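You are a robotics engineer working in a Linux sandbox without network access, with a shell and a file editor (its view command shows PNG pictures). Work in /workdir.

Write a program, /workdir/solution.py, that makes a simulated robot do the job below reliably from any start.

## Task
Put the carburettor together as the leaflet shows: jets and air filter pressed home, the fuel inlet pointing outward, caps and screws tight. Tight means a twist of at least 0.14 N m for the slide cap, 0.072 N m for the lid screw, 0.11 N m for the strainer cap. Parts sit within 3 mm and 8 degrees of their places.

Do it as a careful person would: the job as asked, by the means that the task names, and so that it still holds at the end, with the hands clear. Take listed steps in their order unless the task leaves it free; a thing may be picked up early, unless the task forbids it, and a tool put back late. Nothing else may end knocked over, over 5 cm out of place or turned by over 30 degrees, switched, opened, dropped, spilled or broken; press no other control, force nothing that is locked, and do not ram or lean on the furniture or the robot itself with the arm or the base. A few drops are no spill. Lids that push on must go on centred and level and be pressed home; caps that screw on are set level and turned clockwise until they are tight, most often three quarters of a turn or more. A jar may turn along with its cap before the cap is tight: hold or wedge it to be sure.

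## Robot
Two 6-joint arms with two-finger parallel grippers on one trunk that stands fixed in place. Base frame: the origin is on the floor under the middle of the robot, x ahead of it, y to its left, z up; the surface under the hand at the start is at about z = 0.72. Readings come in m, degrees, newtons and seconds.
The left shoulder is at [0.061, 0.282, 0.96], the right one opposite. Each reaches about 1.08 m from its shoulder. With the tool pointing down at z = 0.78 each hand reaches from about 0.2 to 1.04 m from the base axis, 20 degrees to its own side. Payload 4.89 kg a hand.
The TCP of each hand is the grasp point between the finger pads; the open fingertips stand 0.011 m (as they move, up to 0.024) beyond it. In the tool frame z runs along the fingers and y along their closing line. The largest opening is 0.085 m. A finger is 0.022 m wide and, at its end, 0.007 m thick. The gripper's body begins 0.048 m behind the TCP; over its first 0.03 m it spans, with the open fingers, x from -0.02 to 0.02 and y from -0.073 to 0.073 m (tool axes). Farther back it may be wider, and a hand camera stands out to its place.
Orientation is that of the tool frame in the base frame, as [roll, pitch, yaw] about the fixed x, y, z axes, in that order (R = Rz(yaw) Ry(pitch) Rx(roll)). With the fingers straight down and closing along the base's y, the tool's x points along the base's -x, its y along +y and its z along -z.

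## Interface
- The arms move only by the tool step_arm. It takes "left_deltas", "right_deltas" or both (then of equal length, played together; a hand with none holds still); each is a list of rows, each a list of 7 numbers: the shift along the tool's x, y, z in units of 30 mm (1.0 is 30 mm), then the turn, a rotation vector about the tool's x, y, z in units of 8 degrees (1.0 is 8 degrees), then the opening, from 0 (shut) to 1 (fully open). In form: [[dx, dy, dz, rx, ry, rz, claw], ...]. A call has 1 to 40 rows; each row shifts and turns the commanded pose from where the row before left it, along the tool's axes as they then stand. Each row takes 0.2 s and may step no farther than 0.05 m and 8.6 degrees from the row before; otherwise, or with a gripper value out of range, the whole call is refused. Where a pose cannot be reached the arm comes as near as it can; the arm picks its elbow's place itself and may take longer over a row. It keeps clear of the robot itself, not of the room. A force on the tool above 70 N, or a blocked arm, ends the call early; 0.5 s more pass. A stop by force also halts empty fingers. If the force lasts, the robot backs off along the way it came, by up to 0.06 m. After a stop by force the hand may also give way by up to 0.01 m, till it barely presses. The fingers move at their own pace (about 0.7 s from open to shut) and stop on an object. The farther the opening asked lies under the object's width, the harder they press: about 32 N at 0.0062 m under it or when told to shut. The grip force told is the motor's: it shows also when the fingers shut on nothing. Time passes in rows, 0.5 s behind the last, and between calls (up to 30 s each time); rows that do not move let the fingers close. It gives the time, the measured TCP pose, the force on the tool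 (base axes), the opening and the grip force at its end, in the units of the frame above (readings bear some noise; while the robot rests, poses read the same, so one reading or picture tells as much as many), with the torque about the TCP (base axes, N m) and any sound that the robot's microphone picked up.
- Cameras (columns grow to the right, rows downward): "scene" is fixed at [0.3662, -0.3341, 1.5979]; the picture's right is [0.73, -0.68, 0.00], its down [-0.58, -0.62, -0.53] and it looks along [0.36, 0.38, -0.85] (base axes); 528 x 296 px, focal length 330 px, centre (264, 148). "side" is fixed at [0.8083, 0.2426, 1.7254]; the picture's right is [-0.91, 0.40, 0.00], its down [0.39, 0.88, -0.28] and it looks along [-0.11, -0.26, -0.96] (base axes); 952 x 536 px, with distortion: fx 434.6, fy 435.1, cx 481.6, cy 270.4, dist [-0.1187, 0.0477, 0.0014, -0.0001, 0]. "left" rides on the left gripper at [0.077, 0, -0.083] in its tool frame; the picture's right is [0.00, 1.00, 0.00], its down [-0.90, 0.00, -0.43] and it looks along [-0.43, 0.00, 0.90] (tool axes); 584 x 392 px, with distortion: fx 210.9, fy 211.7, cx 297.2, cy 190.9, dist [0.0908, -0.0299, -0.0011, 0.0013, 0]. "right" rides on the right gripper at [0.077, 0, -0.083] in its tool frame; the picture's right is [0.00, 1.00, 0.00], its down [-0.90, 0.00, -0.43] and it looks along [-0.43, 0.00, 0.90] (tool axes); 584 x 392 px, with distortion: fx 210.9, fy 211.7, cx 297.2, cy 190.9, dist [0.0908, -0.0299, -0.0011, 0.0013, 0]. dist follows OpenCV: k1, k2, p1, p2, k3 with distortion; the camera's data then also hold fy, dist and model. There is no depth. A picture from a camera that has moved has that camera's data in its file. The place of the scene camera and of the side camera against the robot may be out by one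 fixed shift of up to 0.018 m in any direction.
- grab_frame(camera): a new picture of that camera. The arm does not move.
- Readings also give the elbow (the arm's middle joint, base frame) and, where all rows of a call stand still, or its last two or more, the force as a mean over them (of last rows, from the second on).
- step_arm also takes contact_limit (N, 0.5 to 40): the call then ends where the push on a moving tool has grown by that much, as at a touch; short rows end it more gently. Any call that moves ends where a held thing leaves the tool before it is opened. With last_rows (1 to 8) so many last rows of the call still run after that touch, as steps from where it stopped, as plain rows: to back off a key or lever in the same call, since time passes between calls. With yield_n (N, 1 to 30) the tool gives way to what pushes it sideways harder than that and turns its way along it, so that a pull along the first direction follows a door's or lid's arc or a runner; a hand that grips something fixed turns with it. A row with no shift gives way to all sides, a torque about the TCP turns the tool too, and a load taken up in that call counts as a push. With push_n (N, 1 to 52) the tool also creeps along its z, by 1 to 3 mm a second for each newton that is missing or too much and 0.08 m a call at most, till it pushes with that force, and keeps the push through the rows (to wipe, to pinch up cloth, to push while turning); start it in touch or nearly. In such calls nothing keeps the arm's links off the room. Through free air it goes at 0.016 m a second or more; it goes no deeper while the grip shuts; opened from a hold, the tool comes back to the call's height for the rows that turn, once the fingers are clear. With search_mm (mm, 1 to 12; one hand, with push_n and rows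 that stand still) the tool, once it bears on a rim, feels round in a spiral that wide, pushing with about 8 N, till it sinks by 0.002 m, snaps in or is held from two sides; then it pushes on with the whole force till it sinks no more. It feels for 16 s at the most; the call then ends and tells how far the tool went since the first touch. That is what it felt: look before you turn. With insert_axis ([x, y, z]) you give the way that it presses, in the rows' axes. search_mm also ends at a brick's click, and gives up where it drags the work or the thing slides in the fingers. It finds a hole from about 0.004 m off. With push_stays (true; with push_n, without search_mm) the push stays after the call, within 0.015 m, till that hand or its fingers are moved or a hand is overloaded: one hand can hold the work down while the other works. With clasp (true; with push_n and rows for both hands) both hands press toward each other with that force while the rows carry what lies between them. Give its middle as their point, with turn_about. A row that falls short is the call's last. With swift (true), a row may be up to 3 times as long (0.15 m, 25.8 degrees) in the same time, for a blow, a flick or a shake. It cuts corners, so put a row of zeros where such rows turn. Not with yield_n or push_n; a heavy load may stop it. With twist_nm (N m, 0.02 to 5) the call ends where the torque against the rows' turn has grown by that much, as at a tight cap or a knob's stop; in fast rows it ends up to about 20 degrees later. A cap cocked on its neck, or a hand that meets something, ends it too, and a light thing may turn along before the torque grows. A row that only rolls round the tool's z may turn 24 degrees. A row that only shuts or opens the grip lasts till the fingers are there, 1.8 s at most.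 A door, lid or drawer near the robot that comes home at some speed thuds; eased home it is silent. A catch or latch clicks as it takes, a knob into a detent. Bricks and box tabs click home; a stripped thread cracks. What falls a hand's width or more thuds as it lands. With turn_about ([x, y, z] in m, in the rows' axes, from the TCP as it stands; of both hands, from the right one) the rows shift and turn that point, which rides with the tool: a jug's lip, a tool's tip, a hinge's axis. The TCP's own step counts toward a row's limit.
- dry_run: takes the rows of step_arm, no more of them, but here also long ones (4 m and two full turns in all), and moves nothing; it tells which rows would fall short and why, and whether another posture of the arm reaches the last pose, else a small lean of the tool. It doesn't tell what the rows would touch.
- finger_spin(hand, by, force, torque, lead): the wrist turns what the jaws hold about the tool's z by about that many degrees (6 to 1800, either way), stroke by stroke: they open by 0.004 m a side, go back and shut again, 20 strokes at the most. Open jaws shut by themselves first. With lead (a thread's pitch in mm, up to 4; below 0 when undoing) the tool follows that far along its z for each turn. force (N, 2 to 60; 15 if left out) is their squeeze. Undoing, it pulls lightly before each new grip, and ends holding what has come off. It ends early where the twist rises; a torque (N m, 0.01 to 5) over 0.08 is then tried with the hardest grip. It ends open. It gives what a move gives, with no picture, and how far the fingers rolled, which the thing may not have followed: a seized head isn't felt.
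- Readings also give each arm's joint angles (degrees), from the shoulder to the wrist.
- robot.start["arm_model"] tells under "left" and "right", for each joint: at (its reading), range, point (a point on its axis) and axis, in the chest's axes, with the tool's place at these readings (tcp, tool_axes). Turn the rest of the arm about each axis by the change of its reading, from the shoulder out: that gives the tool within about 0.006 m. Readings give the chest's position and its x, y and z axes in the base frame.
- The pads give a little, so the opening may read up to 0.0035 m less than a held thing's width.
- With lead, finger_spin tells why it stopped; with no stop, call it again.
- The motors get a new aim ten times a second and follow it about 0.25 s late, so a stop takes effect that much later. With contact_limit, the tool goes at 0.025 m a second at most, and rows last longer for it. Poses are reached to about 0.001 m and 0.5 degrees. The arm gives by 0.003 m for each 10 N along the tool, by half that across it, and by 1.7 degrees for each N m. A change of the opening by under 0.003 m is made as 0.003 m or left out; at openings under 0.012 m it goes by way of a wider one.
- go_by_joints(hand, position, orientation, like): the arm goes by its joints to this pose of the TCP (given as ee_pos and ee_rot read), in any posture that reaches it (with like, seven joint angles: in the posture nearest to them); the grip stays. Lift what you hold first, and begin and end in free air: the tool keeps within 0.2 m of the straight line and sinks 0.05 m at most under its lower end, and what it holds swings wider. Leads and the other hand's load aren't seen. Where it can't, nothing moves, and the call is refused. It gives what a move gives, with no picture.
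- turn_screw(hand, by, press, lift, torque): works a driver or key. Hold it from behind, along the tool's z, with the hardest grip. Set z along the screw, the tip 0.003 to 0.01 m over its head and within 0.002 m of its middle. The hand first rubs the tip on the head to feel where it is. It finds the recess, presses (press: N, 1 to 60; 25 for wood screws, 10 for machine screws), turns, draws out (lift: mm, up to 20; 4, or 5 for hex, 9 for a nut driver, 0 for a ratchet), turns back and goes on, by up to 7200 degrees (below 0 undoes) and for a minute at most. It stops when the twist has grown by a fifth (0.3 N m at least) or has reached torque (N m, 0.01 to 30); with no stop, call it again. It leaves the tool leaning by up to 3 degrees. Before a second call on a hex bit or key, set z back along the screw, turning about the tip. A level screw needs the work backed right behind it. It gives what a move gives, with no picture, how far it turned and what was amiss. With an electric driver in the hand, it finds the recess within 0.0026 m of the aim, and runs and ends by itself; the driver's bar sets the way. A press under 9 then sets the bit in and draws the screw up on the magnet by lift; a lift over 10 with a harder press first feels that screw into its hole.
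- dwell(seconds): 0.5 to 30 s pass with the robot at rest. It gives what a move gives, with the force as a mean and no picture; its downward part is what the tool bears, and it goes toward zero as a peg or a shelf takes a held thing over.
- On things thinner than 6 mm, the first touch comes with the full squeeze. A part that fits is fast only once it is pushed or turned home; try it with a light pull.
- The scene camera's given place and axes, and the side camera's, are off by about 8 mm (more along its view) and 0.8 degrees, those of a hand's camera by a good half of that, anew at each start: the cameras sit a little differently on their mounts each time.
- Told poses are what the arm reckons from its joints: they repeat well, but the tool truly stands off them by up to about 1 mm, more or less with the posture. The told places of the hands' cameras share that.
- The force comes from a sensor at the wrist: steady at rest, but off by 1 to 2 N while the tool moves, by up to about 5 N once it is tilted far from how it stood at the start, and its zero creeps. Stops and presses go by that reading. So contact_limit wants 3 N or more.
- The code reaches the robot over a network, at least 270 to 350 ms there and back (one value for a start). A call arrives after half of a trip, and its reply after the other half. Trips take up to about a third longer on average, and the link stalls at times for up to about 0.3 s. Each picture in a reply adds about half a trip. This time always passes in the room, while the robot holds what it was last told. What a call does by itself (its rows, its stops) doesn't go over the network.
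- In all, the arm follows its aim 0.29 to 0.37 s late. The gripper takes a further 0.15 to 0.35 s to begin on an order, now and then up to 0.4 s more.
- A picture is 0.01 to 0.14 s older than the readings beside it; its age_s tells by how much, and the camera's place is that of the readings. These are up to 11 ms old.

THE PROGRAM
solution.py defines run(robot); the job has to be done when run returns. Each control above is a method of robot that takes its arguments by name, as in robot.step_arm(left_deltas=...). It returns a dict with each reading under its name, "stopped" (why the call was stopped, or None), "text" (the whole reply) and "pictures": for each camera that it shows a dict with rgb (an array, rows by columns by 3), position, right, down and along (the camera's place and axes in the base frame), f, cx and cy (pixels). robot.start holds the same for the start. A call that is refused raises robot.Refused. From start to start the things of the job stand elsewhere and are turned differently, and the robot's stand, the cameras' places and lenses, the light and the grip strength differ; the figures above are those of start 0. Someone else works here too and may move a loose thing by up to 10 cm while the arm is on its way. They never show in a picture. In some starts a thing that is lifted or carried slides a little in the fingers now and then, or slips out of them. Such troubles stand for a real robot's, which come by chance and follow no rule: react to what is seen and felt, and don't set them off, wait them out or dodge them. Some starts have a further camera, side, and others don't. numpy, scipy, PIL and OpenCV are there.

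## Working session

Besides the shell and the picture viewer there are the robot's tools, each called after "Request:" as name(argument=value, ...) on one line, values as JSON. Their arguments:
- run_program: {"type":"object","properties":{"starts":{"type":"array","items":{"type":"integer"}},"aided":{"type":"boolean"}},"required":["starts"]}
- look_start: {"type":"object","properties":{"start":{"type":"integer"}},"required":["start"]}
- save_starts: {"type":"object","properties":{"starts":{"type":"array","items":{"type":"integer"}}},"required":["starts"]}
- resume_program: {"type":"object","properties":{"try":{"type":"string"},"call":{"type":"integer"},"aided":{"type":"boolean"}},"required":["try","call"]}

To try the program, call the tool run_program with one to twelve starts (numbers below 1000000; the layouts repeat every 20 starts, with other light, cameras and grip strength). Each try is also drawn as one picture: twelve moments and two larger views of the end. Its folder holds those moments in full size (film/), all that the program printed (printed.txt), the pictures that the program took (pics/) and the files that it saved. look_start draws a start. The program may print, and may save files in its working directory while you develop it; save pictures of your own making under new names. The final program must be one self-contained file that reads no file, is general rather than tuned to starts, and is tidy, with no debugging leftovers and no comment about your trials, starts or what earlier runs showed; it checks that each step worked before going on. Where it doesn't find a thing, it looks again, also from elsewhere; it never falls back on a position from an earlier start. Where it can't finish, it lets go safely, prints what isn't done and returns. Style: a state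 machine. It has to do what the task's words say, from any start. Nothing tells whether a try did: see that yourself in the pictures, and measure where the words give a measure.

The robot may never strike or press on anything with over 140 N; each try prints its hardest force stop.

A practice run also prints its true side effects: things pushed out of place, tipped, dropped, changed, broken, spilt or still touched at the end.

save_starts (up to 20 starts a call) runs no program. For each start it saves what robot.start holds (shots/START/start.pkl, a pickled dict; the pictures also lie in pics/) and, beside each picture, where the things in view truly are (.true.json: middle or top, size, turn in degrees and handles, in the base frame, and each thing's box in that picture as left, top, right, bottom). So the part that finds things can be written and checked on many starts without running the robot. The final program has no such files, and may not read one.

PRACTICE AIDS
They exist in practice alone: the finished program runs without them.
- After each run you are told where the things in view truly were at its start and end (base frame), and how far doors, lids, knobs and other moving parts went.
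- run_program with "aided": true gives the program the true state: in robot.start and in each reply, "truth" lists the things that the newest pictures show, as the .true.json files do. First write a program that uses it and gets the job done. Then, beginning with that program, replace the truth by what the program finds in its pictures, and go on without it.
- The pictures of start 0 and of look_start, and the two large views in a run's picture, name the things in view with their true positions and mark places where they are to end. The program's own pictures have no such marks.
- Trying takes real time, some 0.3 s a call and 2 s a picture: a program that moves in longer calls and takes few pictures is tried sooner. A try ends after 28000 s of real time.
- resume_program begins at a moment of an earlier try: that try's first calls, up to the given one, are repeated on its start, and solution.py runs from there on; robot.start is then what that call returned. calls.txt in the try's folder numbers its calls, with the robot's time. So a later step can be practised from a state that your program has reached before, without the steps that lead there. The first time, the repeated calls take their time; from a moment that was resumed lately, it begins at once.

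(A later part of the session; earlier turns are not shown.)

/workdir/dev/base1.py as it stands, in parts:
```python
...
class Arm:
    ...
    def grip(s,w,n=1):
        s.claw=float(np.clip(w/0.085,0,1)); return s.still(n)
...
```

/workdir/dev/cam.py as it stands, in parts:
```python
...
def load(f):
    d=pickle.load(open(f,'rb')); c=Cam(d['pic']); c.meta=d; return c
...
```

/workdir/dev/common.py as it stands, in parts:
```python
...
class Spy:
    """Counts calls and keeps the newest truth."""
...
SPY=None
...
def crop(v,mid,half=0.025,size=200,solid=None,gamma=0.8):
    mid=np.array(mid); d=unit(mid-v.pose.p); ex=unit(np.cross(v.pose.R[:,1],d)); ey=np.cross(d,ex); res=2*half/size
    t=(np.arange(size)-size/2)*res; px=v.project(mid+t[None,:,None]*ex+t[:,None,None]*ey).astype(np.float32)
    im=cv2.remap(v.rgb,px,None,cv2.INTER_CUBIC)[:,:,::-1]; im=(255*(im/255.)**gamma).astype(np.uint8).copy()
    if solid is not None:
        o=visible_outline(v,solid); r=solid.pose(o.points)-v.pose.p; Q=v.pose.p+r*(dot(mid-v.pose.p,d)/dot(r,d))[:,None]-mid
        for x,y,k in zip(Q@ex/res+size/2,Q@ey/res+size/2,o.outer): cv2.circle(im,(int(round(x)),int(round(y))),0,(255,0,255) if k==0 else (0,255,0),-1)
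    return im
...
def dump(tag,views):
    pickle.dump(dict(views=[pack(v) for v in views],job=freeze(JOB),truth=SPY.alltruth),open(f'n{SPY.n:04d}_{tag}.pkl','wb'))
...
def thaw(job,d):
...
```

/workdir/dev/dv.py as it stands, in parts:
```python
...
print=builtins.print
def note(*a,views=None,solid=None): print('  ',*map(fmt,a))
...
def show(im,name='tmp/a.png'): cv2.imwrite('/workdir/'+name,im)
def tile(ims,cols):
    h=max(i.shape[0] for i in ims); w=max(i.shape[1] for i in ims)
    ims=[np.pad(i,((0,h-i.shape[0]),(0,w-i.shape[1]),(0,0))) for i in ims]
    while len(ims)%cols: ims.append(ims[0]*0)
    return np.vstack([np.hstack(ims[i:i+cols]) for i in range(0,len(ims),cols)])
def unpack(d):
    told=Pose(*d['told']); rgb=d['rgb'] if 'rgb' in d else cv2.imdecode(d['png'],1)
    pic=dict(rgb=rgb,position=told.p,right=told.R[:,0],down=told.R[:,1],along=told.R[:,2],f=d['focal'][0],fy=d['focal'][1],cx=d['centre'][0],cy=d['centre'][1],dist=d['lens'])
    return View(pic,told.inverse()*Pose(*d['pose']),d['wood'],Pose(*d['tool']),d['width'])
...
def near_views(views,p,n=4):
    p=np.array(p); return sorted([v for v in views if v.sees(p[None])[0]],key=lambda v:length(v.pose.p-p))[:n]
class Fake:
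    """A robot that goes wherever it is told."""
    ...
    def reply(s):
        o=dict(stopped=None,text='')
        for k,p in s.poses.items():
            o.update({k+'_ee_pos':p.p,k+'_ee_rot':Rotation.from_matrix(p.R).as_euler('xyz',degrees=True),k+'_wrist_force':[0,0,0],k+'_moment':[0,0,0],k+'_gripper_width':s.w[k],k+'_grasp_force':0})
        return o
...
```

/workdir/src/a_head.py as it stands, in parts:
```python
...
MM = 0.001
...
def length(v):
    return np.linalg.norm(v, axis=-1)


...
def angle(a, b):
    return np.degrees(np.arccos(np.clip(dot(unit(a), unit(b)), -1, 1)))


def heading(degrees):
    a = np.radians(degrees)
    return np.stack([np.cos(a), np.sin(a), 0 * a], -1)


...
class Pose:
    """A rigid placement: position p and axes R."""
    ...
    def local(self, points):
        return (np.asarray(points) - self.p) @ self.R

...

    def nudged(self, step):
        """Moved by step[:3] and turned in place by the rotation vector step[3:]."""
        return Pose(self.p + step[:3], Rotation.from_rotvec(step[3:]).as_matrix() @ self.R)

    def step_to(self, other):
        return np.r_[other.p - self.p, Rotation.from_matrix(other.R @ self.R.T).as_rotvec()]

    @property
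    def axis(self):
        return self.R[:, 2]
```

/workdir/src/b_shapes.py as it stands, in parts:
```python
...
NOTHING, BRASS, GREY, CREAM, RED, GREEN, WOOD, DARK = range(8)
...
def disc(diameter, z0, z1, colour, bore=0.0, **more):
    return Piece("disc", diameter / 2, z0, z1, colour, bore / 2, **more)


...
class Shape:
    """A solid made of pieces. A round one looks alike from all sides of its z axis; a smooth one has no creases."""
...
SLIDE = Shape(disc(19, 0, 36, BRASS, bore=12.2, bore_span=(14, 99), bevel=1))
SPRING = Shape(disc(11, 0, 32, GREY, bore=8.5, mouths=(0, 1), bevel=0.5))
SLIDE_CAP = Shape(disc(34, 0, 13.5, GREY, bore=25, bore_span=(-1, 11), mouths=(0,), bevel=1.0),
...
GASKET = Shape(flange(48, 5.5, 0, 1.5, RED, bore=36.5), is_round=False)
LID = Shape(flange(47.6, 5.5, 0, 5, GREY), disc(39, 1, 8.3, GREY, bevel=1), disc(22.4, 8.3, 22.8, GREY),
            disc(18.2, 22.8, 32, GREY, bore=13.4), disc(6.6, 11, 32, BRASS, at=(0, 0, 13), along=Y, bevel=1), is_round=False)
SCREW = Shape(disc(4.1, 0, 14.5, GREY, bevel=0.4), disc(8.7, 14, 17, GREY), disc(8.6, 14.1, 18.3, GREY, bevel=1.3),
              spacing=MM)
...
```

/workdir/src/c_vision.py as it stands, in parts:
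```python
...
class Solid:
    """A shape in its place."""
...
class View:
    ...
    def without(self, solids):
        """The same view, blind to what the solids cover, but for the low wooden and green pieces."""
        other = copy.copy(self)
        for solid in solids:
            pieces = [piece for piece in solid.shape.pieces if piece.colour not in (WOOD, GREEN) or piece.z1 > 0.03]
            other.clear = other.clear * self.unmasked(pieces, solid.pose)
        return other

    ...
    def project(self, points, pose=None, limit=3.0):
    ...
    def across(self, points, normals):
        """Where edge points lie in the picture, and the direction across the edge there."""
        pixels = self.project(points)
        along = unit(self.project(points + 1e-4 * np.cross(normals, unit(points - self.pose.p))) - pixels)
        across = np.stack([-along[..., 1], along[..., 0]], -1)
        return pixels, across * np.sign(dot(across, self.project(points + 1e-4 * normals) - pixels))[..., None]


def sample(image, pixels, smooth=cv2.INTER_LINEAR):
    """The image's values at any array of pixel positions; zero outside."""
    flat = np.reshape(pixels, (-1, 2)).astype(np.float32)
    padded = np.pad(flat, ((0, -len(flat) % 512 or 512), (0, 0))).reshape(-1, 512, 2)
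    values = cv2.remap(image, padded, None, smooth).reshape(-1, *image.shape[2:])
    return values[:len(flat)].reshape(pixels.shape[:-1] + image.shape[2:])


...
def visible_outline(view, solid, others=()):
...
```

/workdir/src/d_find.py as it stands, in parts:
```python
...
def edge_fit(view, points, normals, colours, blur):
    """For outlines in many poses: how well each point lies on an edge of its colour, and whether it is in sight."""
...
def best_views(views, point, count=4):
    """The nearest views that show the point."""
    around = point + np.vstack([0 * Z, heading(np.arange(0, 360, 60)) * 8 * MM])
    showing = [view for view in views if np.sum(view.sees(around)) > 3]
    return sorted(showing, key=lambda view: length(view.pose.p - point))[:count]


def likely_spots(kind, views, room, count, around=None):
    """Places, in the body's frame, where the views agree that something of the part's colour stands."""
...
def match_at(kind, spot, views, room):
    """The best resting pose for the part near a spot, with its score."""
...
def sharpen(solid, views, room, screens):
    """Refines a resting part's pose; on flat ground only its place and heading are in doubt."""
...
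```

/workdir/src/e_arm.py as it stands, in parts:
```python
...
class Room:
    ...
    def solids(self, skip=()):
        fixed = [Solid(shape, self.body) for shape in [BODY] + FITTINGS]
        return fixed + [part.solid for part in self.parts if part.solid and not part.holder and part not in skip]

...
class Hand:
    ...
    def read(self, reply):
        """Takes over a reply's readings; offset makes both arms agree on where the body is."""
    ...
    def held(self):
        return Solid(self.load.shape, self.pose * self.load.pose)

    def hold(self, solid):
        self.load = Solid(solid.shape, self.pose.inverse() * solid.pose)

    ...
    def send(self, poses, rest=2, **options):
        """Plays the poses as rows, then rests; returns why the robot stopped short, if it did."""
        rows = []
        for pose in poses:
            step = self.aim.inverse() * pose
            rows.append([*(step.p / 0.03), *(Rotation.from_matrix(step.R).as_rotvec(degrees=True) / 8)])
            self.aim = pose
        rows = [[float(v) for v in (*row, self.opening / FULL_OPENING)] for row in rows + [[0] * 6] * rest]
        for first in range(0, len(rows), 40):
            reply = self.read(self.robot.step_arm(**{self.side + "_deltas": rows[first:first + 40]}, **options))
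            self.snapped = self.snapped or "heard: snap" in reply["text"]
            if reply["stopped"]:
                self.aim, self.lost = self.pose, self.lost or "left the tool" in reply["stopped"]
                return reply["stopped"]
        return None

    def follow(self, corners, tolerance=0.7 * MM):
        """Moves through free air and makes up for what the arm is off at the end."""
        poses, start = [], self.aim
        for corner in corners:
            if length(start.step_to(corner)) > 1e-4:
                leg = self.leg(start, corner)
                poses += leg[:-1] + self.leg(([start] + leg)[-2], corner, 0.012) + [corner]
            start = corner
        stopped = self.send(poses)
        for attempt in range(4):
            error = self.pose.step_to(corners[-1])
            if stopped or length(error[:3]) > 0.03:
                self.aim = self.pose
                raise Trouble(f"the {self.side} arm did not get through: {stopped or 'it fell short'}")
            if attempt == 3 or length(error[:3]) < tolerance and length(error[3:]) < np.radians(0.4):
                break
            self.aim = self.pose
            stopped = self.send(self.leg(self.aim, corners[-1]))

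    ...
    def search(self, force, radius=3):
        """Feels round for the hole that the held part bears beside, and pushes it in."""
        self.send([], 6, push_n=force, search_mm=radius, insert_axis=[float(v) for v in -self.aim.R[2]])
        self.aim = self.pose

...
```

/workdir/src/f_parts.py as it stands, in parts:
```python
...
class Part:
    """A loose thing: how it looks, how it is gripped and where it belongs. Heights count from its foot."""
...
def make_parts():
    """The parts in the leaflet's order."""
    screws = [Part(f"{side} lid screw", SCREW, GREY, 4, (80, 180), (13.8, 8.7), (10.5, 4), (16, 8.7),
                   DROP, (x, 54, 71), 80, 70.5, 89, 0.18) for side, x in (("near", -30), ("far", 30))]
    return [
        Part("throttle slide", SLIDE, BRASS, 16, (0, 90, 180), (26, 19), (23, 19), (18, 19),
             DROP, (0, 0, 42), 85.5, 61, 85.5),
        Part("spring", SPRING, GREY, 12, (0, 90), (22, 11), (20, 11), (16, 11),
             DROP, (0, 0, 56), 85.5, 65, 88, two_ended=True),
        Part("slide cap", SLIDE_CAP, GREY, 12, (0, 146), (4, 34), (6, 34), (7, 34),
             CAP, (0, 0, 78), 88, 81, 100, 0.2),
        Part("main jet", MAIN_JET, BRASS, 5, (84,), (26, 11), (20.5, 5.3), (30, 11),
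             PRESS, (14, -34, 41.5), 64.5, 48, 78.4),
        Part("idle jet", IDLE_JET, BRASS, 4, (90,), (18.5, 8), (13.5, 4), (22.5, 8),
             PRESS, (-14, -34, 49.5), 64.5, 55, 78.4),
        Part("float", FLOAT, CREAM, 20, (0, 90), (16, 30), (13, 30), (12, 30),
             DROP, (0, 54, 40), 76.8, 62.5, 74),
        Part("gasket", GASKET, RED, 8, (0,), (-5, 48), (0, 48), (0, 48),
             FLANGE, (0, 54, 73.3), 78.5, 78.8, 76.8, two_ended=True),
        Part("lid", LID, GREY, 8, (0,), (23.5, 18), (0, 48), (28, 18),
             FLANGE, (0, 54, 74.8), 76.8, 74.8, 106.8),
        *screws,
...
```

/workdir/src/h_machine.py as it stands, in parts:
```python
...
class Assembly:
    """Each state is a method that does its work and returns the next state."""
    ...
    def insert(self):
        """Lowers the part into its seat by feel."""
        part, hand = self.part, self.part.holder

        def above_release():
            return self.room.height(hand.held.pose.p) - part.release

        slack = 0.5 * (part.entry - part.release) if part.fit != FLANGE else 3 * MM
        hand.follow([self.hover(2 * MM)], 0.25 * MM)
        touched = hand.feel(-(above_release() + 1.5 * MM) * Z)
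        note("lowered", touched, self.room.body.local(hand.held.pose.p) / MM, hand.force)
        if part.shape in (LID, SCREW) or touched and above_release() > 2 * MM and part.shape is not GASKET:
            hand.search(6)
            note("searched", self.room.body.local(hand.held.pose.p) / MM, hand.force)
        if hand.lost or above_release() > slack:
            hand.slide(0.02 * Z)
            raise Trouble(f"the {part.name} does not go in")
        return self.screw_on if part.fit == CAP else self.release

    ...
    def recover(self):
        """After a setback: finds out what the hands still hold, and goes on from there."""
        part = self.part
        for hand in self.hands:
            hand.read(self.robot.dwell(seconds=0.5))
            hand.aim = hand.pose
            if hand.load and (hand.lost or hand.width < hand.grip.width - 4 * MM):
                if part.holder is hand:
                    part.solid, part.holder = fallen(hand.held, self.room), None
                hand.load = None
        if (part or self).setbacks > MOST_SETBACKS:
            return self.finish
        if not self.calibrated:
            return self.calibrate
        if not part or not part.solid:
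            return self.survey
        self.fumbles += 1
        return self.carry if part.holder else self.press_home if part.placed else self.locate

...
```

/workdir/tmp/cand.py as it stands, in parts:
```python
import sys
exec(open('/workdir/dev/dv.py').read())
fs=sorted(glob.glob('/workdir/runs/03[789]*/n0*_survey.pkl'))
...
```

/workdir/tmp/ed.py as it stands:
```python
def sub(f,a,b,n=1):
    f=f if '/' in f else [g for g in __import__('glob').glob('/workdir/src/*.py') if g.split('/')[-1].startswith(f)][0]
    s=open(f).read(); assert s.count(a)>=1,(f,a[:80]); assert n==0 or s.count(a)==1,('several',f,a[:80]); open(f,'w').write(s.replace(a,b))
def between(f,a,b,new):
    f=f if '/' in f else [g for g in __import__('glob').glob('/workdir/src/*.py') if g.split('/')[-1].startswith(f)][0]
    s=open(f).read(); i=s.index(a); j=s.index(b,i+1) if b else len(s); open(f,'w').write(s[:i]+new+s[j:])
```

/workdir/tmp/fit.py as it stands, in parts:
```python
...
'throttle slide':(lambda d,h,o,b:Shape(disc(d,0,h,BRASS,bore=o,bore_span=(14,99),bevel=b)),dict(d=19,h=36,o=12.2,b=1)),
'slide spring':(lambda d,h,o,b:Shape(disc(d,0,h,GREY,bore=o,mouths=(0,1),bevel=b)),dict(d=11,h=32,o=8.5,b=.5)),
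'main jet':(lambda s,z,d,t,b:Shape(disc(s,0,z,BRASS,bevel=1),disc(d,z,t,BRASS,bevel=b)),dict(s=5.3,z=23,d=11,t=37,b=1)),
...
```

```bash
cd /workdir && cat tmp/trk2.py; cat tmp/c0.txt tmp/c1.txt
```

```text
import sys
exec(open('tmp/trk.py').read().split("def fitness")[0])
fs=notes('held')+notes('passing')
fs=[f for f in fs if len(sys.argv)<3 or any(k in pickle.load(open(f,"rb"))["shape"] for k in sys.argv[2:])]
for f in fs[int(sys.argv[1])::2]:
    name,hand,views,screens,seen,t=case(f)
    t0=time.time(); h0,s0=track(hand.held,hand.pose,views,screens); dt=time.time()-t0
    line=f"{name[9:]:18s} {SHAPE_NAMES[seen.shape]:16s} tilt {angle(h0.pose.axis,Z):4.1f}/{t['tilt']} err {((h0.middle-t['centre'])*1e3).round(1)} share {s0:.2f} fit {fitness(h0,views,screens):.2f} {dt:.1f}s|"
    pivot=hand.pose((finger_reach(0)-5*MM)*Z)
    for deg,dx,dz in ((0,0,-4),(0,4,0),(10,0,0),(-15,2,-2)):
        deg*=min(1,0.03/h0.shape.reach)
        g=Solid(h0.shape,Pose(pivot+hand.pose.R@[dx*MM,0,dz*MM],turn(hand.pose.R[:,1],deg))*Pose(-pivot)*h0.pose)
        h1,s1=track(g,hand.pose,views,screens)
        line+=f" {length(h1.pose.p-h0.pose.p)*1e3:.1f}mm/{angle(h1.pose.axis,h0.pose.axis):.0f}"
    print(line,flush=True)
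/workdir/runs/037_start20/n0093_survey.pkl 102s []
/workdir/runs/037_start22/n0089_survey.pkl 79s []
/workdir/runs/038_start24/n0093_survey.pkl 68s []
/workdir/runs/038_start26/n0098_survey.pkl 72s []
/workdir/runs/038_start28/n0096_survey.pkl 71s ['lid']
/workdir/runs/039_start30/n0091_survey.pkl 78s []
/workdir/runs/039_start33/n0093_survey.pkl 75s []
/workdir/runs/037_start21/n0095_survey.pkl 89s []
/workdir/runs/037_start23/n0089_survey.pkl 82s []
/workdir/runs/038_start25/n0084_survey.pkl 68s []
/workdir/runs/038_start27/n0095_survey.pkl 79s []
/workdir/runs/038_start29/n0092_survey.pkl 72s ['far lid screw']
/workdir/runs/039_start32/n0088_survey.pkl 80s []
/workdir/runs/039_start34/n0098_survey.pkl 77s []
```

```bash
cd /workdir && cp -r src tmp/src_039 && python3 - <<'E'
import sys; sys.path.insert(0,'tmp')
from ed import *
sub('e','''                self.aim, self.lost = self.pose, self.lost or "left the tool" in reply["stopped"]
                return reply["stopped"]''','''                self.aim = self.pose
                for hand in (self, self.other):
                    hand.lost |= "left the tool" in reply["stopped"] and f"{hand.side} hand" in reply["stopped"]
                return reply["stopped"]''')
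sub('e','''    def hold(self, solid):''','''    @property
    def is_empty(self):
        return self.lost or self.width < self.opening + 0.8 * MM

    def hold(self, solid):''')
sub('h','''            if hand.load and (hand.lost or hand.width < hand.grip.width - 4 * MM):''','''            if hand.load and hand.is_empty:''')
sub('h','''        if part.shape in (LID, SCREW) or touched and above_release() > 2 * MM and part.shape is not GASKET:
            hand.search(6)
            note("searched", self.room.body.local(hand.held.pose.p) / MM, hand.force)
        if hand.lost or above_release() > slack:
''','''        if not hand.is_empty and (part.shape in (LID, SCREW) or above_release() > 2 * MM and part.shape is not GASKET):
            hand.search(6)
            note("searched", self.room.body.local(hand.held.pose.p) / MM, hand.force)
        if hand.is_empty:
            return self.release
        if above_release() > slack:
''')
sub('f','''Part(f"{side} lid screw", SCREW, GREY, 4, (80, 180),''','''Part(f"{side} lid screw", SCREW, GREY, 4, (0, 80, 180),''')
sub('f','''MAIN_JET, BRASS, 5, (84,),''','''MAIN_JET, BRASS, 5, (0, 84, 180),''')
sub('f','''IDLE_JET, BRASS, 4, (90,),''','''IDLE_JET, BRASS, 4, (0, 90, 180),''')
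E
grep -h "left the tool" runs/0*/log.txt | grep step_arm | cut -c1-150 | sort | uniq | head -20; cat tmp/trk.py | head -30
```

```text
      [275 step_arm] stopped in row 6 (right hand): the held thing left the tool; the commanded pose is now the measured one
      [406 step_arm] stopped in row 3 (left hand): the held thing left the tool; the commanded pose is now the measured one
      [442 step_arm] stopped in row 6 (right hand): the held thing left the tool; the commanded pose is now the measured one
      [461 step_arm] stopped in row 1 (left hand): the held thing left the tool; the commanded pose is now the measured one
      [518 step_arm] stopped in row 4 (left hand): the held thing left the tool; the commanded pose is now the measured one
      [540 step_arm] heard: thud | stopped in row 6 (left hand): the held thing left the tool; the commanded pose is now the measured one
      [836 step_arm] stopped in row 3 (right hand): the held thing left the tool; the commanded pose is now the measured one
exec(open('dev/dv.py').read())
def case(f):
    name=f[len('/workdir/runs/'):-4]
    job,views,seen=offline(name)
    hand=job.part.holder
    tool=Pose(*pickle.load(open(f,'rb'))['job']['hands'][hand.side]['pose'])
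    hand.pose=tool
    screens=[hand.fingers]+([s for s in job.room.solids() if s.shape not in FITTINGS] if 'held' in f else [])
    truth=pickle.load(open(f,'rb'))['truth']
    t=min(truth[SHAPE_NAMES[seen.shape]],key=lambda t:length(t['centre']-seen.middle))
    return name,hand,views,screens,seen,t
def fitness(solid,views,screens):
    out=[]
    for v in views:
        o=visible_outline(v,solid,screens)
        if len(o.points)<3: out.append((0,0,0)); continue
        e=find_edges(v,o,solid.pose,1.5)
        m=np.abs(e.misses(solid.pose))/e.weight
        ef=edge_fit(v,solid.pose(o.points)[None],(o.normals@solid.pose.R.T)[None],o.inner,0)[0][0]
        out.append((len(o.points),np.sum(e.weight**2*np.exp(-0.5*(m/0.5)**2)),ef.sum()))
    return np.array(out)
if __name__=='__main__':
  for f in notes('held')+notes('passing'):
    name,hand,views,screens,seen,t=case(f)
    h0,s0=refine(hand.held,views,spread(1,0.3),screens,(3,2,1.5,1.2))
    f0=fitness(h0,views,screens)
    line=f"{name[9:]:18s} {SHAPE_NAMES[seen.shape]:16s} tilt {angle(h0.pose.axis,Z):4.1f}/{t['tilt']} err {((h0.middle-t['centre'])*1e3).round(1)} n {f0[:,0]} share {s0:.2f} {f0[:,1].sum()/f0[:,0].sum():.2f} {f0[:,2].sum()/f0[:,0].sum():.2f} |"
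    pivot=hand.pose((finger_reach(0)-5*MM)*Z)
    for deg in (-16,-8,-4,4,8,16):
        g=Solid(h0.shape,Pose(pivot,turn(hand.pose.R[:,1],deg))*Pose(-pivot)*h0.pose)
```

```bash
cd /workdir; cat tmp/c0.txt tmp/c1.txt | tail -22; pgrep -f cand.py; diff -r tmp/src_039 src | head -60
```

```text
/workdir/runs/037_start20/n0093_survey.pkl 102s []
/workdir/runs/037_start22/n0089_survey.pkl 79s []
/workdir/runs/038_start24/n0093_survey.pkl 68s []
/workdir/runs/038_start26/n0098_survey.pkl 72s []
/workdir/runs/038_start28/n0096_survey.pkl 71s ['lid']
/workdir/runs/039_start30/n0091_survey.pkl 78s []
/workdir/runs/039_start33/n0093_survey.pkl 75s []
/workdir/runs/039_start37/n0088_survey.pkl 76s []
/workdir/runs/039_start39/n0089_survey.pkl 84s ['spring']
/workdir/runs/039_start42/n0086_survey.pkl 70s []
/workdir/runs/039_start44/n0094_survey.pkl 78s []
/workdir/runs/037_start21/n0095_survey.pkl 89s []
/workdir/runs/037_start23/n0089_survey.pkl 82s []
/workdir/runs/038_start25/n0084_survey.pkl 68s []
/workdir/runs/038_start27/n0095_survey.pkl 79s []
/workdir/runs/038_start29/n0092_survey.pkl 72s ['far lid screw']
/workdir/runs/039_start32/n0088_survey.pkl 80s []
/workdir/runs/039_start34/n0098_survey.pkl 77s []
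/workdir/runs/039_start38/n0085_survey.pkl 81s ['far lid screw']
/workdir/runs/039_start41/n0088_survey.pkl 81s []
/workdir/runs/039_start43/n0096_survey.pkl 70s []
/workdir/runs/039_start48/n0093_survey.pkl 78s ['lid']
diff -r tmp/src_039/e_arm.py src/e_arm.py
85a86,89
>     @property
>     def is_empty(self):
>         return self.lost or self.width < self.opening + 0.8 * MM
> 
228c232,234
<                 self.aim, self.lost = self.pose, self.lost or "left the tool" in reply["stopped"]
---
>                 self.aim = self.pose
>                 for hand in (self, self.other):
>                     hand.lost |= "left the tool" in reply["stopped"] and f"{hand.side} hand" in reply["stopped"]
diff -r tmp/src_039/f_parts.py src/f_parts.py
50c50
<     screws = [Part(f"{side} lid screw", SCREW, GREY, 4, (80, 180), (13.8, 8.7), (10.5, 4), (16, 8.7),
---
>     screws = [Part(f"{side} lid screw", SCREW, GREY, 4, (0, 80, 180), (13.8, 8.7), (10.5, 4), (16, 8.7),
59c59
<         Part("main jet", MAIN_JET, BRASS, 5, (84,), (26, 11), (20.5, 5.3), (30, 11),
---
>         Part("main jet", MAIN_JET, BRASS, 5, (0, 84, 180), (26, 11), (20.5, 5.3), (30, 11),
61c61
<         Part("idle jet", IDLE_JET, BRASS, 4, (90,), (18.5, 8), (13.5, 4), (22.5, 8),
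---
>         Part("idle jet", IDLE_JET, BRASS, 4, (0, 90, 180), (18.5, 8), (13.5, 4), (22.5, 8),
diff -r tmp/src_039/h_machine.py src/h_machine.py
223c223
<         if part.shape in (LID, SCREW) or touched and above_release() > 2 * MM and part.shape is not GASKET:
---
>         if not hand.is_empty and (part.shape in (LID, SCREW) or above_release() > 2 * MM and part.shape is not GASKET):
226c226,228
<         if hand.lost or above_release() > slack:
---
>         if hand.is_empty:
>             return self.release
>         if above_release() > slack:
344c346
<             if hand.load and (hand.lost or hand.width < hand.grip.width - 4 * MM):
---
>             if hand.load and hand.is_empty:
```

```bash
cd /workdir && cat > tmp/feat.py <<'E'
import sys
exec(open('/workdir/dev/dv.py').read())
def feats(solid,views,screens):
    sect=[];fill=[];wt=[]
    for v in views:
        o=visible_outline(v,solid,screens)
        if len(o.points)<10: continue
        P,N=solid.pose(o.points),o.normals@solid.pose.R.T
        fit,seen=edge_fit(v,P[None],N[None],o.inner,0.5); fit=fit[0]+0.1
        px,ac=v.across(P,N)
        rim=o.outer==NOTHING
        a=np.arctan2(ac[:,1],ac[:,0])
        # each silhouette point paired with those that face the opposite way
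        w=np.maximum(-ac@ac.T-0.8,0)*rim
        opp=(w@fit)/(w.sum(1)+1e-9); w2=np.maximum(ac@ac.T-0.8,0)*rim; same=(w2@fit)/(w2.sum(1)+1e-9)
        ok=rim&(w.sum(1)>0)
        sect.append(np.mean(np.minimum(opp,same)[ok]) if ok.any() else 0)
        core=solid.pose(solid.shape.feelers*[0.6,0.6,1])
        q=v.project(core); s=sample(v.clear,q)
        fill.append(np.sum(sample(v.unusual,q)*s)/(s.sum()+1)); wt.append(1)
    return (np.mean(sect),np.mean(fill),np.min(sect),np.min(fill)) if sect else (0,0,0,0)
if __name__=='__main__':
  rows=[]
  for of in sorted(glob.glob('/workdir/tmp/cand_*.pkl'))[int(sys.argv[1])::2]:
    f,out=pickle.load(open(of,'rb'))
    n=pickle.load(open(f,'rb')); d=n['job']; r=Fake(d); SPY=Spy(r); job=Assembly(r); thaw(job,d); room=job.room
    views=[unpack(v) for v in n['views']]
    for p in room.parts: p.solid=None
    views=[v.without(room.solids()) for v in views]
    P={p.name:p for p in room.parts}
    for name,cands,best in out:
        part=P[name]
        for c in cands:
            s=Solid(part.shape,Pose(*c['pose']))
            rows.append((of[-15:-4],name,c['err'],c['rank'],c['score'],c['share'],*feats(s,[views[k] for k in c['near']],room.solids()),(room.body.local(s.middle)*1e3).round(),round(angle(s.pose.axis,Z))))
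        if best: part.solid=Solid(part.shape,Pose(*best)); views=[v.without([part.solid]) for v in views]
  pickle.dump(rows,open(f'/workdir/tmp/rows{sys.argv[1]}.pkl','wb'))
E
export OMP_NUM_THREADS=1 OPENBLAS_NUM_THREADS=1; python3 tmp/feat.py 0 & python3 tmp/feat.py 1; wait; python3 - <<'E'
import pickle,numpy as np
R=pickle.load(open('/workdir/tmp/rows0.pkl','rb'))+pickle.load(open('/workdir/tmp/rows1.pkl','rb'))
names=list(dict.fromkeys(r[1] for r in R))
np.set_printoptions(precision=2,suppress=True,linewidth=200)
print('score share pair fill')
for n in names:
    best={}
    for r in R:
        if r[1]==n and r[2]<0.006 and (r[0] not in best or r[4]+r[5]>best[r[0]][4]+best[r[0]][5]): best[r[0]]=r
    T=np.array([r[4:8] for r in best.values()]); F=np.array([r[4:8] for r in R if r[1]==n and 0.03<r[2]<5])
    print(f'{n:16s} true min {T.min(0)} med {np.median(T,0)} | false max {F.max(0)} p90 {np.percentile(F,90,axis=0)} worst rank {max(r[3] for r in best.values())}')
E
```

```text
score share pair fill
screwdriver      true min [0.24 0.5  0.27 0.56] med [0.29 0.63 0.36 0.6 ] | false max [0.12 0.52 0.21 0.62] p90 [0.11 0.47 0.2  0.44] worst rank 1
air filter       true min [0.27 0.45 0.29 0.19] med [0.4  0.6  0.41 0.33] | false max [0.22 0.51 0.11 0.59] p90 [0.17 0.49 0.1  0.43] worst rank 5
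lid              true min [0.25 0.59 0.28 0.37] med [0.47 0.73 0.46 0.56] | false max [0.17 0.49 0.17 0.64] p90 [0.12 0.44 0.14 0.57] worst rank 3Traceback (most recent call last):
  File "<stdin>", line 11, in <module>
    return umr_maximum(a, axis, None, out, keepdims, initial, where)
ValueError: zero-size array to reduction operation maximum which has no identity
```

```bash
cd /workdir && cat > tmp/rowsum.py <<'E'
import pickle,numpy as np
R=pickle.load(open('/workdir/tmp/rows0.pkl','rb'))+pickle.load(open('/workdir/tmp/rows1.pkl','rb'))
names=list(dict.fromkeys(r[1] for r in R))
np.set_printoptions(precision=2,suppress=True,linewidth=200)
print('score share pair fill | combos')
def combo(A): return np.c_[A[:,0]+A[:,1],A[:,0]+A[:,2]+0.5*A[:,1],A[:,0]+A[:,2]+0.5*A[:,1]+0.3*A[:,3]]
for n in names:
    best={}
    for r in R:
        if r[1]==n and r[2]<0.006 and (r[0] not in best or r[4]+r[5]>best[r[0]][4]+best[r[0]][5]): best[r[0]]=r
    T=np.array([r[4:8] for r in best.values()]); F=np.array([r[4:8] for r in R if r[1]==n and 0.03<r[2]<5]+[[0]*4])
    print(f'{n:16s} true min {T.min(0)} med {np.median(T,0)} | false max {F.max(0)} | true {combo(T).min(0)} false {combo(F).max(0)} rank {max(r[3] for r in best.values())}')
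E
python3 tmp/rowsum.py
```

```text
score share pair fill | combos
screwdriver      true min [0.24 0.5  0.27 0.56] med [0.29 0.63 0.36 0.6 ] | false max [0.12 0.52 0.21 0.62] | true [0.76 0.82 1.  ] false [0.6  0.49 0.67] rank 1
air filter       true min [0.27 0.45 0.29 0.19] med [0.4  0.6  0.41 0.33] | false max [0.22 0.51 0.11 0.59] | true [0.79 0.88 0.97] false [0.72 0.58 0.68] rank 5
lid              true min [0.25 0.59 0.28 0.37] med [0.47 0.73 0.46 0.56] | false max [0.17 0.49 0.17 0.64] | true [0.96 0.89 1.  ] false [0.67 0.51 0.68] rank 3
gasket           true min [0.87 0.7  0.79 0.62] med [0.9  0.91 0.82 0.66] | false max [0 0 0 0] | true [1.56 2.01 2.21] false [0. 0. 0.] rank 1
slide cap        true min [0.34 0.49 0.23 0.49] med [0.53 0.7  0.35 0.76] | false max [0.27 0.69 0.25 0.49] | true [1.   0.96 1.12] false [0.87 0.76 0.88] rank 4
float            true min [0.27 0.56 0.17 0.57] med [0.33 0.66 0.25 0.64] | false max [0.14 0.63 0.15 0.44] | true [0.88 0.78 0.97] false [0.68 0.49 0.62] rank 1
strainer cap     true min [0.45 0.56 0.46 0.7 ] med [0.52 0.71 0.56 0.81] | false max [0.25 0.76 0.3  0.91] | true [1.05 1.22 1.46] false [0.76 0.76 0.99] rank 2
throttle slide   true min [0.37 0.45 0.38 0.78] med [0.48 0.82 0.61 0.84] | false max [0.11 0.65 0.09 0.71] | true [0.89 1.05 1.3 ] false [0.64 0.37 0.54] rank 0
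main jet         true min [0.25 0.57 0.38 0.75] med [0.29 0.74 0.47 0.81] | false max [0.15 0.61 0.27 0.78] | true [0.87 0.95 1.18] false [0.67 0.63 0.83] rank 1
spring           true min [0.15 0.57 0.18 0.44] med [0.38 0.73 0.48 0.62] | false max [0.29 0.73 0.44 0.79] | true [0.74 0.62 0.78] false [0.89 0.98 1.17] rank 6
strainer         true min [0.22 0.58 0.18 0.5 ] med [0.34 0.74 0.27 0.71] | false max [0.31 0.7  0.35 0.68] | true [0.87 0.76 0.91] false [0.82 0.9  1.04] rank 17
idle jet         true min [0.2  0.66 0.3  0.63] med [0.26 0.76 0.4  0.79] | false max [0.15 0.7  0.32 0.76] | true [0.89 0.9  1.09] false [0.71 0.69 0.9 ] rank 0
near lid screw   true min [0.25 0.56 0.26 0.54] med [0.33 0.63 0.34 0.68] | false max [0.23 0.58 0.23 0.78] | true [0.85 0.82 1.02] false [0.78 0.69 0.87] rank 2
far lid screw    true min [0.21 0.4  0.23 0.62] med [0.31 0.59 0.33 0.68] | false max [0.23 0.6  0.27 0.78] | true [0.72 0.75 0.96] false [0.79 0.75 0.92] rank 2
```

```bash
cd /workdir && cat > tmp/rowlist.py <<'E'
import pickle,numpy as np,sys
R=pickle.load(open('/workdir/tmp/rows0.pkl','rb'))+pickle.load(open('/workdir/tmp/rows1.pkl','rb'))
np.set_printoptions(precision=2,suppress=True,linewidth=200)
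c=lambda r:r[4]+r[6]+0.5*r[5]
for n in ['slide cap','spring','strainer','far lid screw']:
    best={}
    for r in R:
        if r[1]==n and r[2]<0.006 and (r[0] not in best or c(r)>c(best[r[0]])): best[r[0]]=r
    print(n)
    for r in sorted(best.values(),key=c)[:4]: print('  T',r[0],r[3],np.array(r[4:10]),f'{c(r):.2f}',r[10],r[11])
    for r in sorted([r for r in R if r[1]==n and 0.03<r[2]<5],key=c)[::-1][:7]: print('  F',r[0],r[3],np.array(r[4:10]),f'{c(r):.2f}',r[10],r[11])
E
python3 tmp/rowlist.py
```

```text
slide cap
  T 038_start24 1 [0.34 0.72 0.26 0.54 0.23 0.47] 0.96 [ 135. -254.    3.] 24
  T 039_start44 1 [0.36 0.77 0.23 0.49 0.16 0.38] 0.98 [ 136. -254.    3.] 24
  T 039_start38 0 [0.42 0.72 0.26 0.67 0.1  0.61] 1.03 [ 138. -316.   -2.] 0
  T 039_start34 4 [0.4  0.71 0.29 0.54 0.26 0.43] 1.05 [ 132. -261.    4.] 28
  F 039_start48 11 [0.27 0.47 0.25 0.4  0.02 0.35] 0.76 [165. -73.   0.] 146
  F 038_start26 20 [0.22 0.47 0.24 0.37 0.01 0.35] 0.70 [ 165. -199.   -1.] 146
  F 039_start43 13 [0.18 0.69 0.03 0.28 0.01 0.15] 0.56 [-158.  -93.    9.] 74
  F 039_start43 22 [0.17 0.67 0.02 0.21 0.   0.05] 0.52 [-158.  -45.   11.] 73
  F 038_start25 7 [0.19 0.39 0.13 0.4  0.04 0.22] 0.51 [ 125. -145.    8.] 114
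  F 038_start24 2 [0.17 0.4  0.15 0.38 0.   0.32] 0.51 [152. -88.  -1.] 146
  F 039_start48 14 [0.1  0.56 0.13 0.41 0.09 0.35] 0.51 [ 35. 400.   9.] 143
spring
  T 039_start30 6 [0.15 0.59 0.18 0.53 0.09 0.49] 0.62 [136. -25.   2.] 90
  T 037_start20 1 [0.32 0.57 0.3  0.44 0.1  0.27] 0.91 [ 119. -166.   16.] 1
  T 037_start21 0 [0.35 0.64 0.37 0.75 0.06 0.65] 1.04 [  22. -184.   16.] 0
  T 039_start37 0 [0.31 0.75 0.41 0.49 0.24 0.31] 1.09 [ 108. -131.   16.] 0
  F 039_start32 4 [0.22 0.65 0.44 0.63 0.33 0.41] 0.98 [ 150. -140.   -6.] 90
  F 039_start38 3 [0.22 0.61 0.4  0.58 0.   0.4 ] 0.92 [ 149. -162.   -6.] 90
  F 039_start41 14 [0.29 0.53 0.3  0.54 0.01 0.17] 0.86 [ 155. -182.   -6.] 90
  F 039_start41 5 [0.25 0.54 0.33 0.55 0.13 0.25] 0.85 [ 156. -169.   -6.] 90
  F 039_start32 1 [0.21 0.56 0.34 0.71 0.07 0.58] 0.83 [ 151. -107.   -6.] 90
  F 039_start30 2 [0.19 0.53 0.36 0.65 0.   0.22] 0.81 [152. -83.  -6.] 90
  F 039_start32 8 [0.15 0.55 0.38 0.59 0.28 0.43] 0.81 [ 150. -159.   -6.] 90
strainer
  T 038_start29 0 [0.22 0.64 0.21 0.73 0.1  0.7 ] 0.76 [-56. 348.   9.] 0
  T 038_start25 0 [0.29 0.58 0.18 0.5  0.05 0.22] 0.76 [117. 295.  11.] 166
  T 039_start44 0 [0.23 0.71 0.23 0.67 0.15 0.6 ] 0.81 [ 51. 308.  10.] 0
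  T 038_start28 0 [0.23 0.73 0.24 0.66 0.02 0.48] 0.83 [-106.  173.    9.] 0
  F 039_start33 2 [0.31 0.48 0.34 0.49 0.34 0.49] 0.90 [ 167. -193.   -6.] 90
  F 039_start37 20 [0.13 0.48 0.33 0.68 0.28 0.64] 0.70 [ 153. -114.   -6.] 90
  F 039_start37 8 [0.1  0.46 0.35 0.6  0.34 0.53] 0.68 [ 153. -160.   -6.] 90
  F 038_start26 16 [0.15 0.5  0.25 0.41 0.13 0.37] 0.65 [ 176. -167.   -6.] 90
  F 038_start29 9 [0.1  0.55 0.26 0.52 0.   0.17] 0.64 [ 154. -165.   -5.] 90
  F 038_start24 25 [0.13 0.49 0.22 0.21 0.12 0.13] 0.59 [ 179. -179.   -6.] 90
  F 039_start38 22 [0.21 0.51 0.07 0.45 0.01 0.28] 0.54 [128. 130.   8.] 83
far lid screw
  T 039_start44 0 [0.21 0.58 0.25 0.68 0.15 0.65] 0.75 [-106.  180.    3.] 80
  T 039_start33 0 [0.22 0.6  0.25 0.62 0.06 0.55] 0.77 [ 16. 296.   3.] 80
  T 039_start37 0 [0.22 0.63 0.27 0.7  0.18 0.66] 0.80 [-94. 198.   2.] 80
  T 039_start30 0 [0.26 0.63 0.24 0.69 0.2  0.65] 0.81 [-74. 202.   3.] 80
  F 037_start22 29 [0.22 0.53 0.27 0.54 0.26 0.45] 0.75 [-199. -391.   -9.] 80
  F 039_start43 6 [0.19 0.6  0.2  0.61 0.12 0.41] 0.69 [158. 125.  -8.] 80
  F 039_start39 19 [0.22 0.49 0.2  0.5  0.15 0.41] 0.67 [165. 178.  -8.] 80
  F 037_start22 18 [0.23 0.45 0.2  0.57 0.15 0.43] 0.66 [-172. -387.   -9.] 80
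  F 037_start22 23 [0.2  0.42 0.23 0.6  0.15 0.48] 0.65 [ 182. -361.   -9.] 80
  F 037_start22 27 [0.2  0.49 0.18 0.43 0.04 0.28] 0.62 [ 211. -360.   -8.] 80
  F 038_start26 26 [0.2  0.56 0.13 0.45 0.1  0.09] 0.62 [177.  -0.  -8.] 80
```

```bash
cd /workdir && python3 - <<'E'
import sys; sys.path.insert(0,'tmp')
from ed import *
sub('b','''SPRING = Shape(disc(11, 0, 32, GREY, bore=8.5, mouths=(0, 1), bevel=0.5))''','''SPRING = Shape(disc(11, 0, 32, GREY, bore=8.5, mouths=(0, 1), bevel=0.5),
               *(disc(11, z, z + 4.6, GREY, bore=8.5, mouths=()) for z in (4.5, 13.7, 22.9)))''')
E
cat > tmp/spr.py <<'E'
import sys
exec(open('/workdir/tmp/feat.py').read().split("if __name__")[0])
def enclosure(solid,views,screens):
    total=np.zeros((len(views),2,4,2))
    out=[]
    for v in views:
        o=visible_outline(v,solid,screens); o=o[o.outer==NOTHING]
        if len(o.points)<10: continue
        P,N=solid.pose(o.points),o.normals@solid.pose.R.T
        fit=edge_fit(v,P[None],N[None],o.inner,0.5)[0][0]+0.1
        ac=v.across(P,N)[1]
        w=np.maximum(heading(np.arange(0,360,30))[:,:2]@ac.T-0.8,0)
        m=(w@fit)/(w.sum(1)+1e-9); ok=(w.sum(1)>0.2).reshape(2,-1).all(0)
        if ok.any(): out.append(m.reshape(2,-1).min(0)[ok].mean())
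    return sum(out)/max(len(out),2)
if __name__=='__main__':
 for of in sorted(glob.glob('/workdir/tmp/cand_*.pkl'))[int(sys.argv[1])::2]:
    if not any(k in of for k in ('start30','start39','start32','start38','start41','start20','start33','start44')): continue
    f,out=pickle.load(open(of,'rb'))
    n=pickle.load(open(f,'rb')); d=n['job']; r=Fake(d); SPY=Spy(r); job=Assembly(r); thaw(job,d); room=job.room
    views=[unpack(v) for v in n['views']]
    for p in room.parts: p.solid=None
    P={p.name:p for p in room.parts}
    for name,cands,best in out:
        if name=='spring': break
        P[name].solid=best and Solid(P[name].shape,Pose(*best))
    views=[v.without(room.solids()) for v in views]
    part=P['spring']; t=n['truth']['slide spring'][0]
    spots=likely_spots(part,views,room,60); dist=length((spots-room.body.local(t['centre']))[:,:2])
    print(of[-15:-4],'spot rank',dist.argmin(),(dist.min()*1e3).round(),'of',len(spots))
    found=sorted([m for m in (match_at(part,s,views,room) for s in list(spots[:30])+[spots[dist.argmin()]]) if m[1]],key=lambda m:-m[0])[:4]
    for score,solid in found:
        near=best_views(views,solid.middle); solid,share=sharpen(solid,near,room,room.solids())
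        print('   ',f'{length(solid.middle-t["centre"])*1e3:.0f}mm',np.round([score,share,*feats(solid,near,room.solids())[:2],enclosure(solid,near,room.solids())],2),(room.body.local(solid.middle)*1e3).round(),round(angle(solid.pose.axis,Z)),t['tilt'])
E
export OMP_NUM_THREADS=1 OPENBLAS_NUM_THREADS=1; python3 tmp/spr.py 0 > tmp/o0 & python3 tmp/spr.py 1 > tmp/o1; wait; cat tmp/o0 tmp/o1
```

```text
037_start20 spot rank 1 1.0 of 60
    2mm [0.51 0.6  0.28 0.43 0.28] [ 119. -166.   16.] 2 0
    2mm [0.51 0.61 0.28 0.43 0.28] [ 119. -166.   16.] 2 0
    80mm [0.35 0.36 0.38 0.7  0.23] [148. -93.  -8.] 90 0
    114mm [0.34 0.39 0.22 0.56 0.13] [150. -57.  -6.] 90 0
039_start30 spot rank 6 4.0 of 60
    61mm [0.36 0.45 0.4  0.65 0.22] [151. -83.  -6.] 90 67
    22mm [0.31 0.48 0.32 0.65 0.19] [152. -37.  -6.] 90 67
    366mm [0.31 0.41 0.13 0.18 0.08] [178. 338.  -7.] 90 67
    81mm [0.31 0.38 0.2  0.8  0.13] [153.  54.  -6.] 90 67
039_start33 spot rank 0 2.0 of 60
    0mm [0.66 0.69 0.49 0.66 0.46] [ -26. -129.   16.] 0 0
    0mm [0.66 0.69 0.5  0.66 0.46] [ -26. -129.   16.] 0 0
    194mm [0.5  0.32 0.43 0.29 0.29] [ 156. -195.   -7.] 90 0
    341mm [0.28 0.52 0.08 0.46 0.06] [178. 143.  -6.] 90 0
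039_start39 spot rank 2 11.0 of 60
    64mm [0.41 0.4  0.36 0.46 0.19] [ 164. -148.   -6.] 90 90
    99mm [0.33 0.41 0.32 0.64 0.21] [ 164. -111.   -5.] 90 90
    8mm [0.33 0.47 0.16 0.37 0.12] [ 138. -198.   -6.] 86 90
    431mm [0.32 0.43 0.08 0.57 0.06] [166. 224.   4.] 0 90
039_start44 spot rank 0 1.0 of 60
    1mm [0.65 0.73 0.56 0.66 0.53] [  -5. -162.   16.] 0 0
    1mm [0.65 0.71 0.54 0.66 0.51] [  -5. -162.   16.] 0 0
    176mm [0.38 0.37 0.34 0.58 0.2 ] [ 166. -129.   -6.] 90 0
    237mm [0.34 0.47 0.34 0.59 0.21] [162.   2.  -6.] 90 0
039_start32 spot rank 0 2.0 of 60
    2mm [0.66 0.73 0.54 0.71 0.54] [  21. -167.   15.] 0 0
    2mm [0.66 0.74 0.55 0.71 0.54] [  21. -167.   16.] 0 0
    133mm [0.4  0.59 0.46 0.63 0.31] [ 150. -140.   -6.] 90 0
    143mm [0.39 0.47 0.41 0.71 0.24] [ 151. -107.   -6.] 90 0
039_start38 spot rank 2 2.0 of 60
    1mm [0.66 0.76 0.48 0.61 0.5 ] [  87. -209.   16.] 0 0
    1mm [0.66 0.78 0.48 0.61 0.51] [  87. -209.   15.] 0 0
    82mm [0.43 0.54 0.42 0.57 0.27] [ 149. -159.   -6.] 90 0
    116mm [0.4  0.5  0.36 0.66 0.2 ] [ 149. -112.   -6.] 90 0
039_start41 spot rank 0 3.0 of 60
    1mm [0.67 0.73 0.56 0.69 0.54] [  24. -185.   15.] 0 0
    1mm [0.67 0.74 0.56 0.69 0.53] [  24. -185.   15.] 0 0
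    133mm [0.5  0.43 0.27 0.5  0.17] [ 155. -184.   -6.] 90 0
    136mm [0.4  0.47 0.35 0.56 0.24] [ 156. -168.   -6.] 90 0
```

```bash
cd /workdir && python3 - <<'E'
exec(open('dev/dv.py').read())
rows=[]
for f in ('runs/039_start30/n0091_survey.pkl','runs/039_start39/n0089_survey.pkl'):
    n=pickle.load(open(f,'rb'))
    views=[unpack(v) for v in n['views']]
    t=n['truth']['slide spring'][0]; print(t); p=np.array(t['centre'])
    body=Pose(*n['job']['body']); L=Pose(*n['job']['leaflet']); print(body.local(p),body.local(L.p))
    vs=near_views(views,p,4)
    print([ (body.local(v.pose.p)*1000).round() for v in vs])
    rows.append(np.hstack([crop(v,p,0.04,300) for v in vs]))
show(tile(rows,1))
E
```

```text
{'name': 'slide spring', 'centre': [0.776, 0.125, 0.735], 'size': [0.011, 0.011, 0.032], 'yaw': 87.0, 'tilt': 67, 'foot_top_z': [0.723, 0.747]}
[ 0.1357 -0.0249  0.0024] [ 0.1515  0.081  -0.012 ]
[array([ 72., -91., 199.]), array([ 68.,  97., 199.]), array([  71., -219.,  200.]), array([-88., -25., 200.])]
{'name': 'slide spring', 'centre': [0.876, -0.156, 0.725], 'size': [0.011, 0.011, 0.032], 'yaw': -85.0, 'tilt': 90, 'foot_top_z': [0.719, 0.732]}
[ 0.1364 -0.2058 -0.007 ] [ 0.1632  0.081  -0.012 ]
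[array([  74., -225.,  201.]), array([  73., -355.,  201.]), array([ -86., -160.,  200.]), array([ -87., -291.,  201.])]
```

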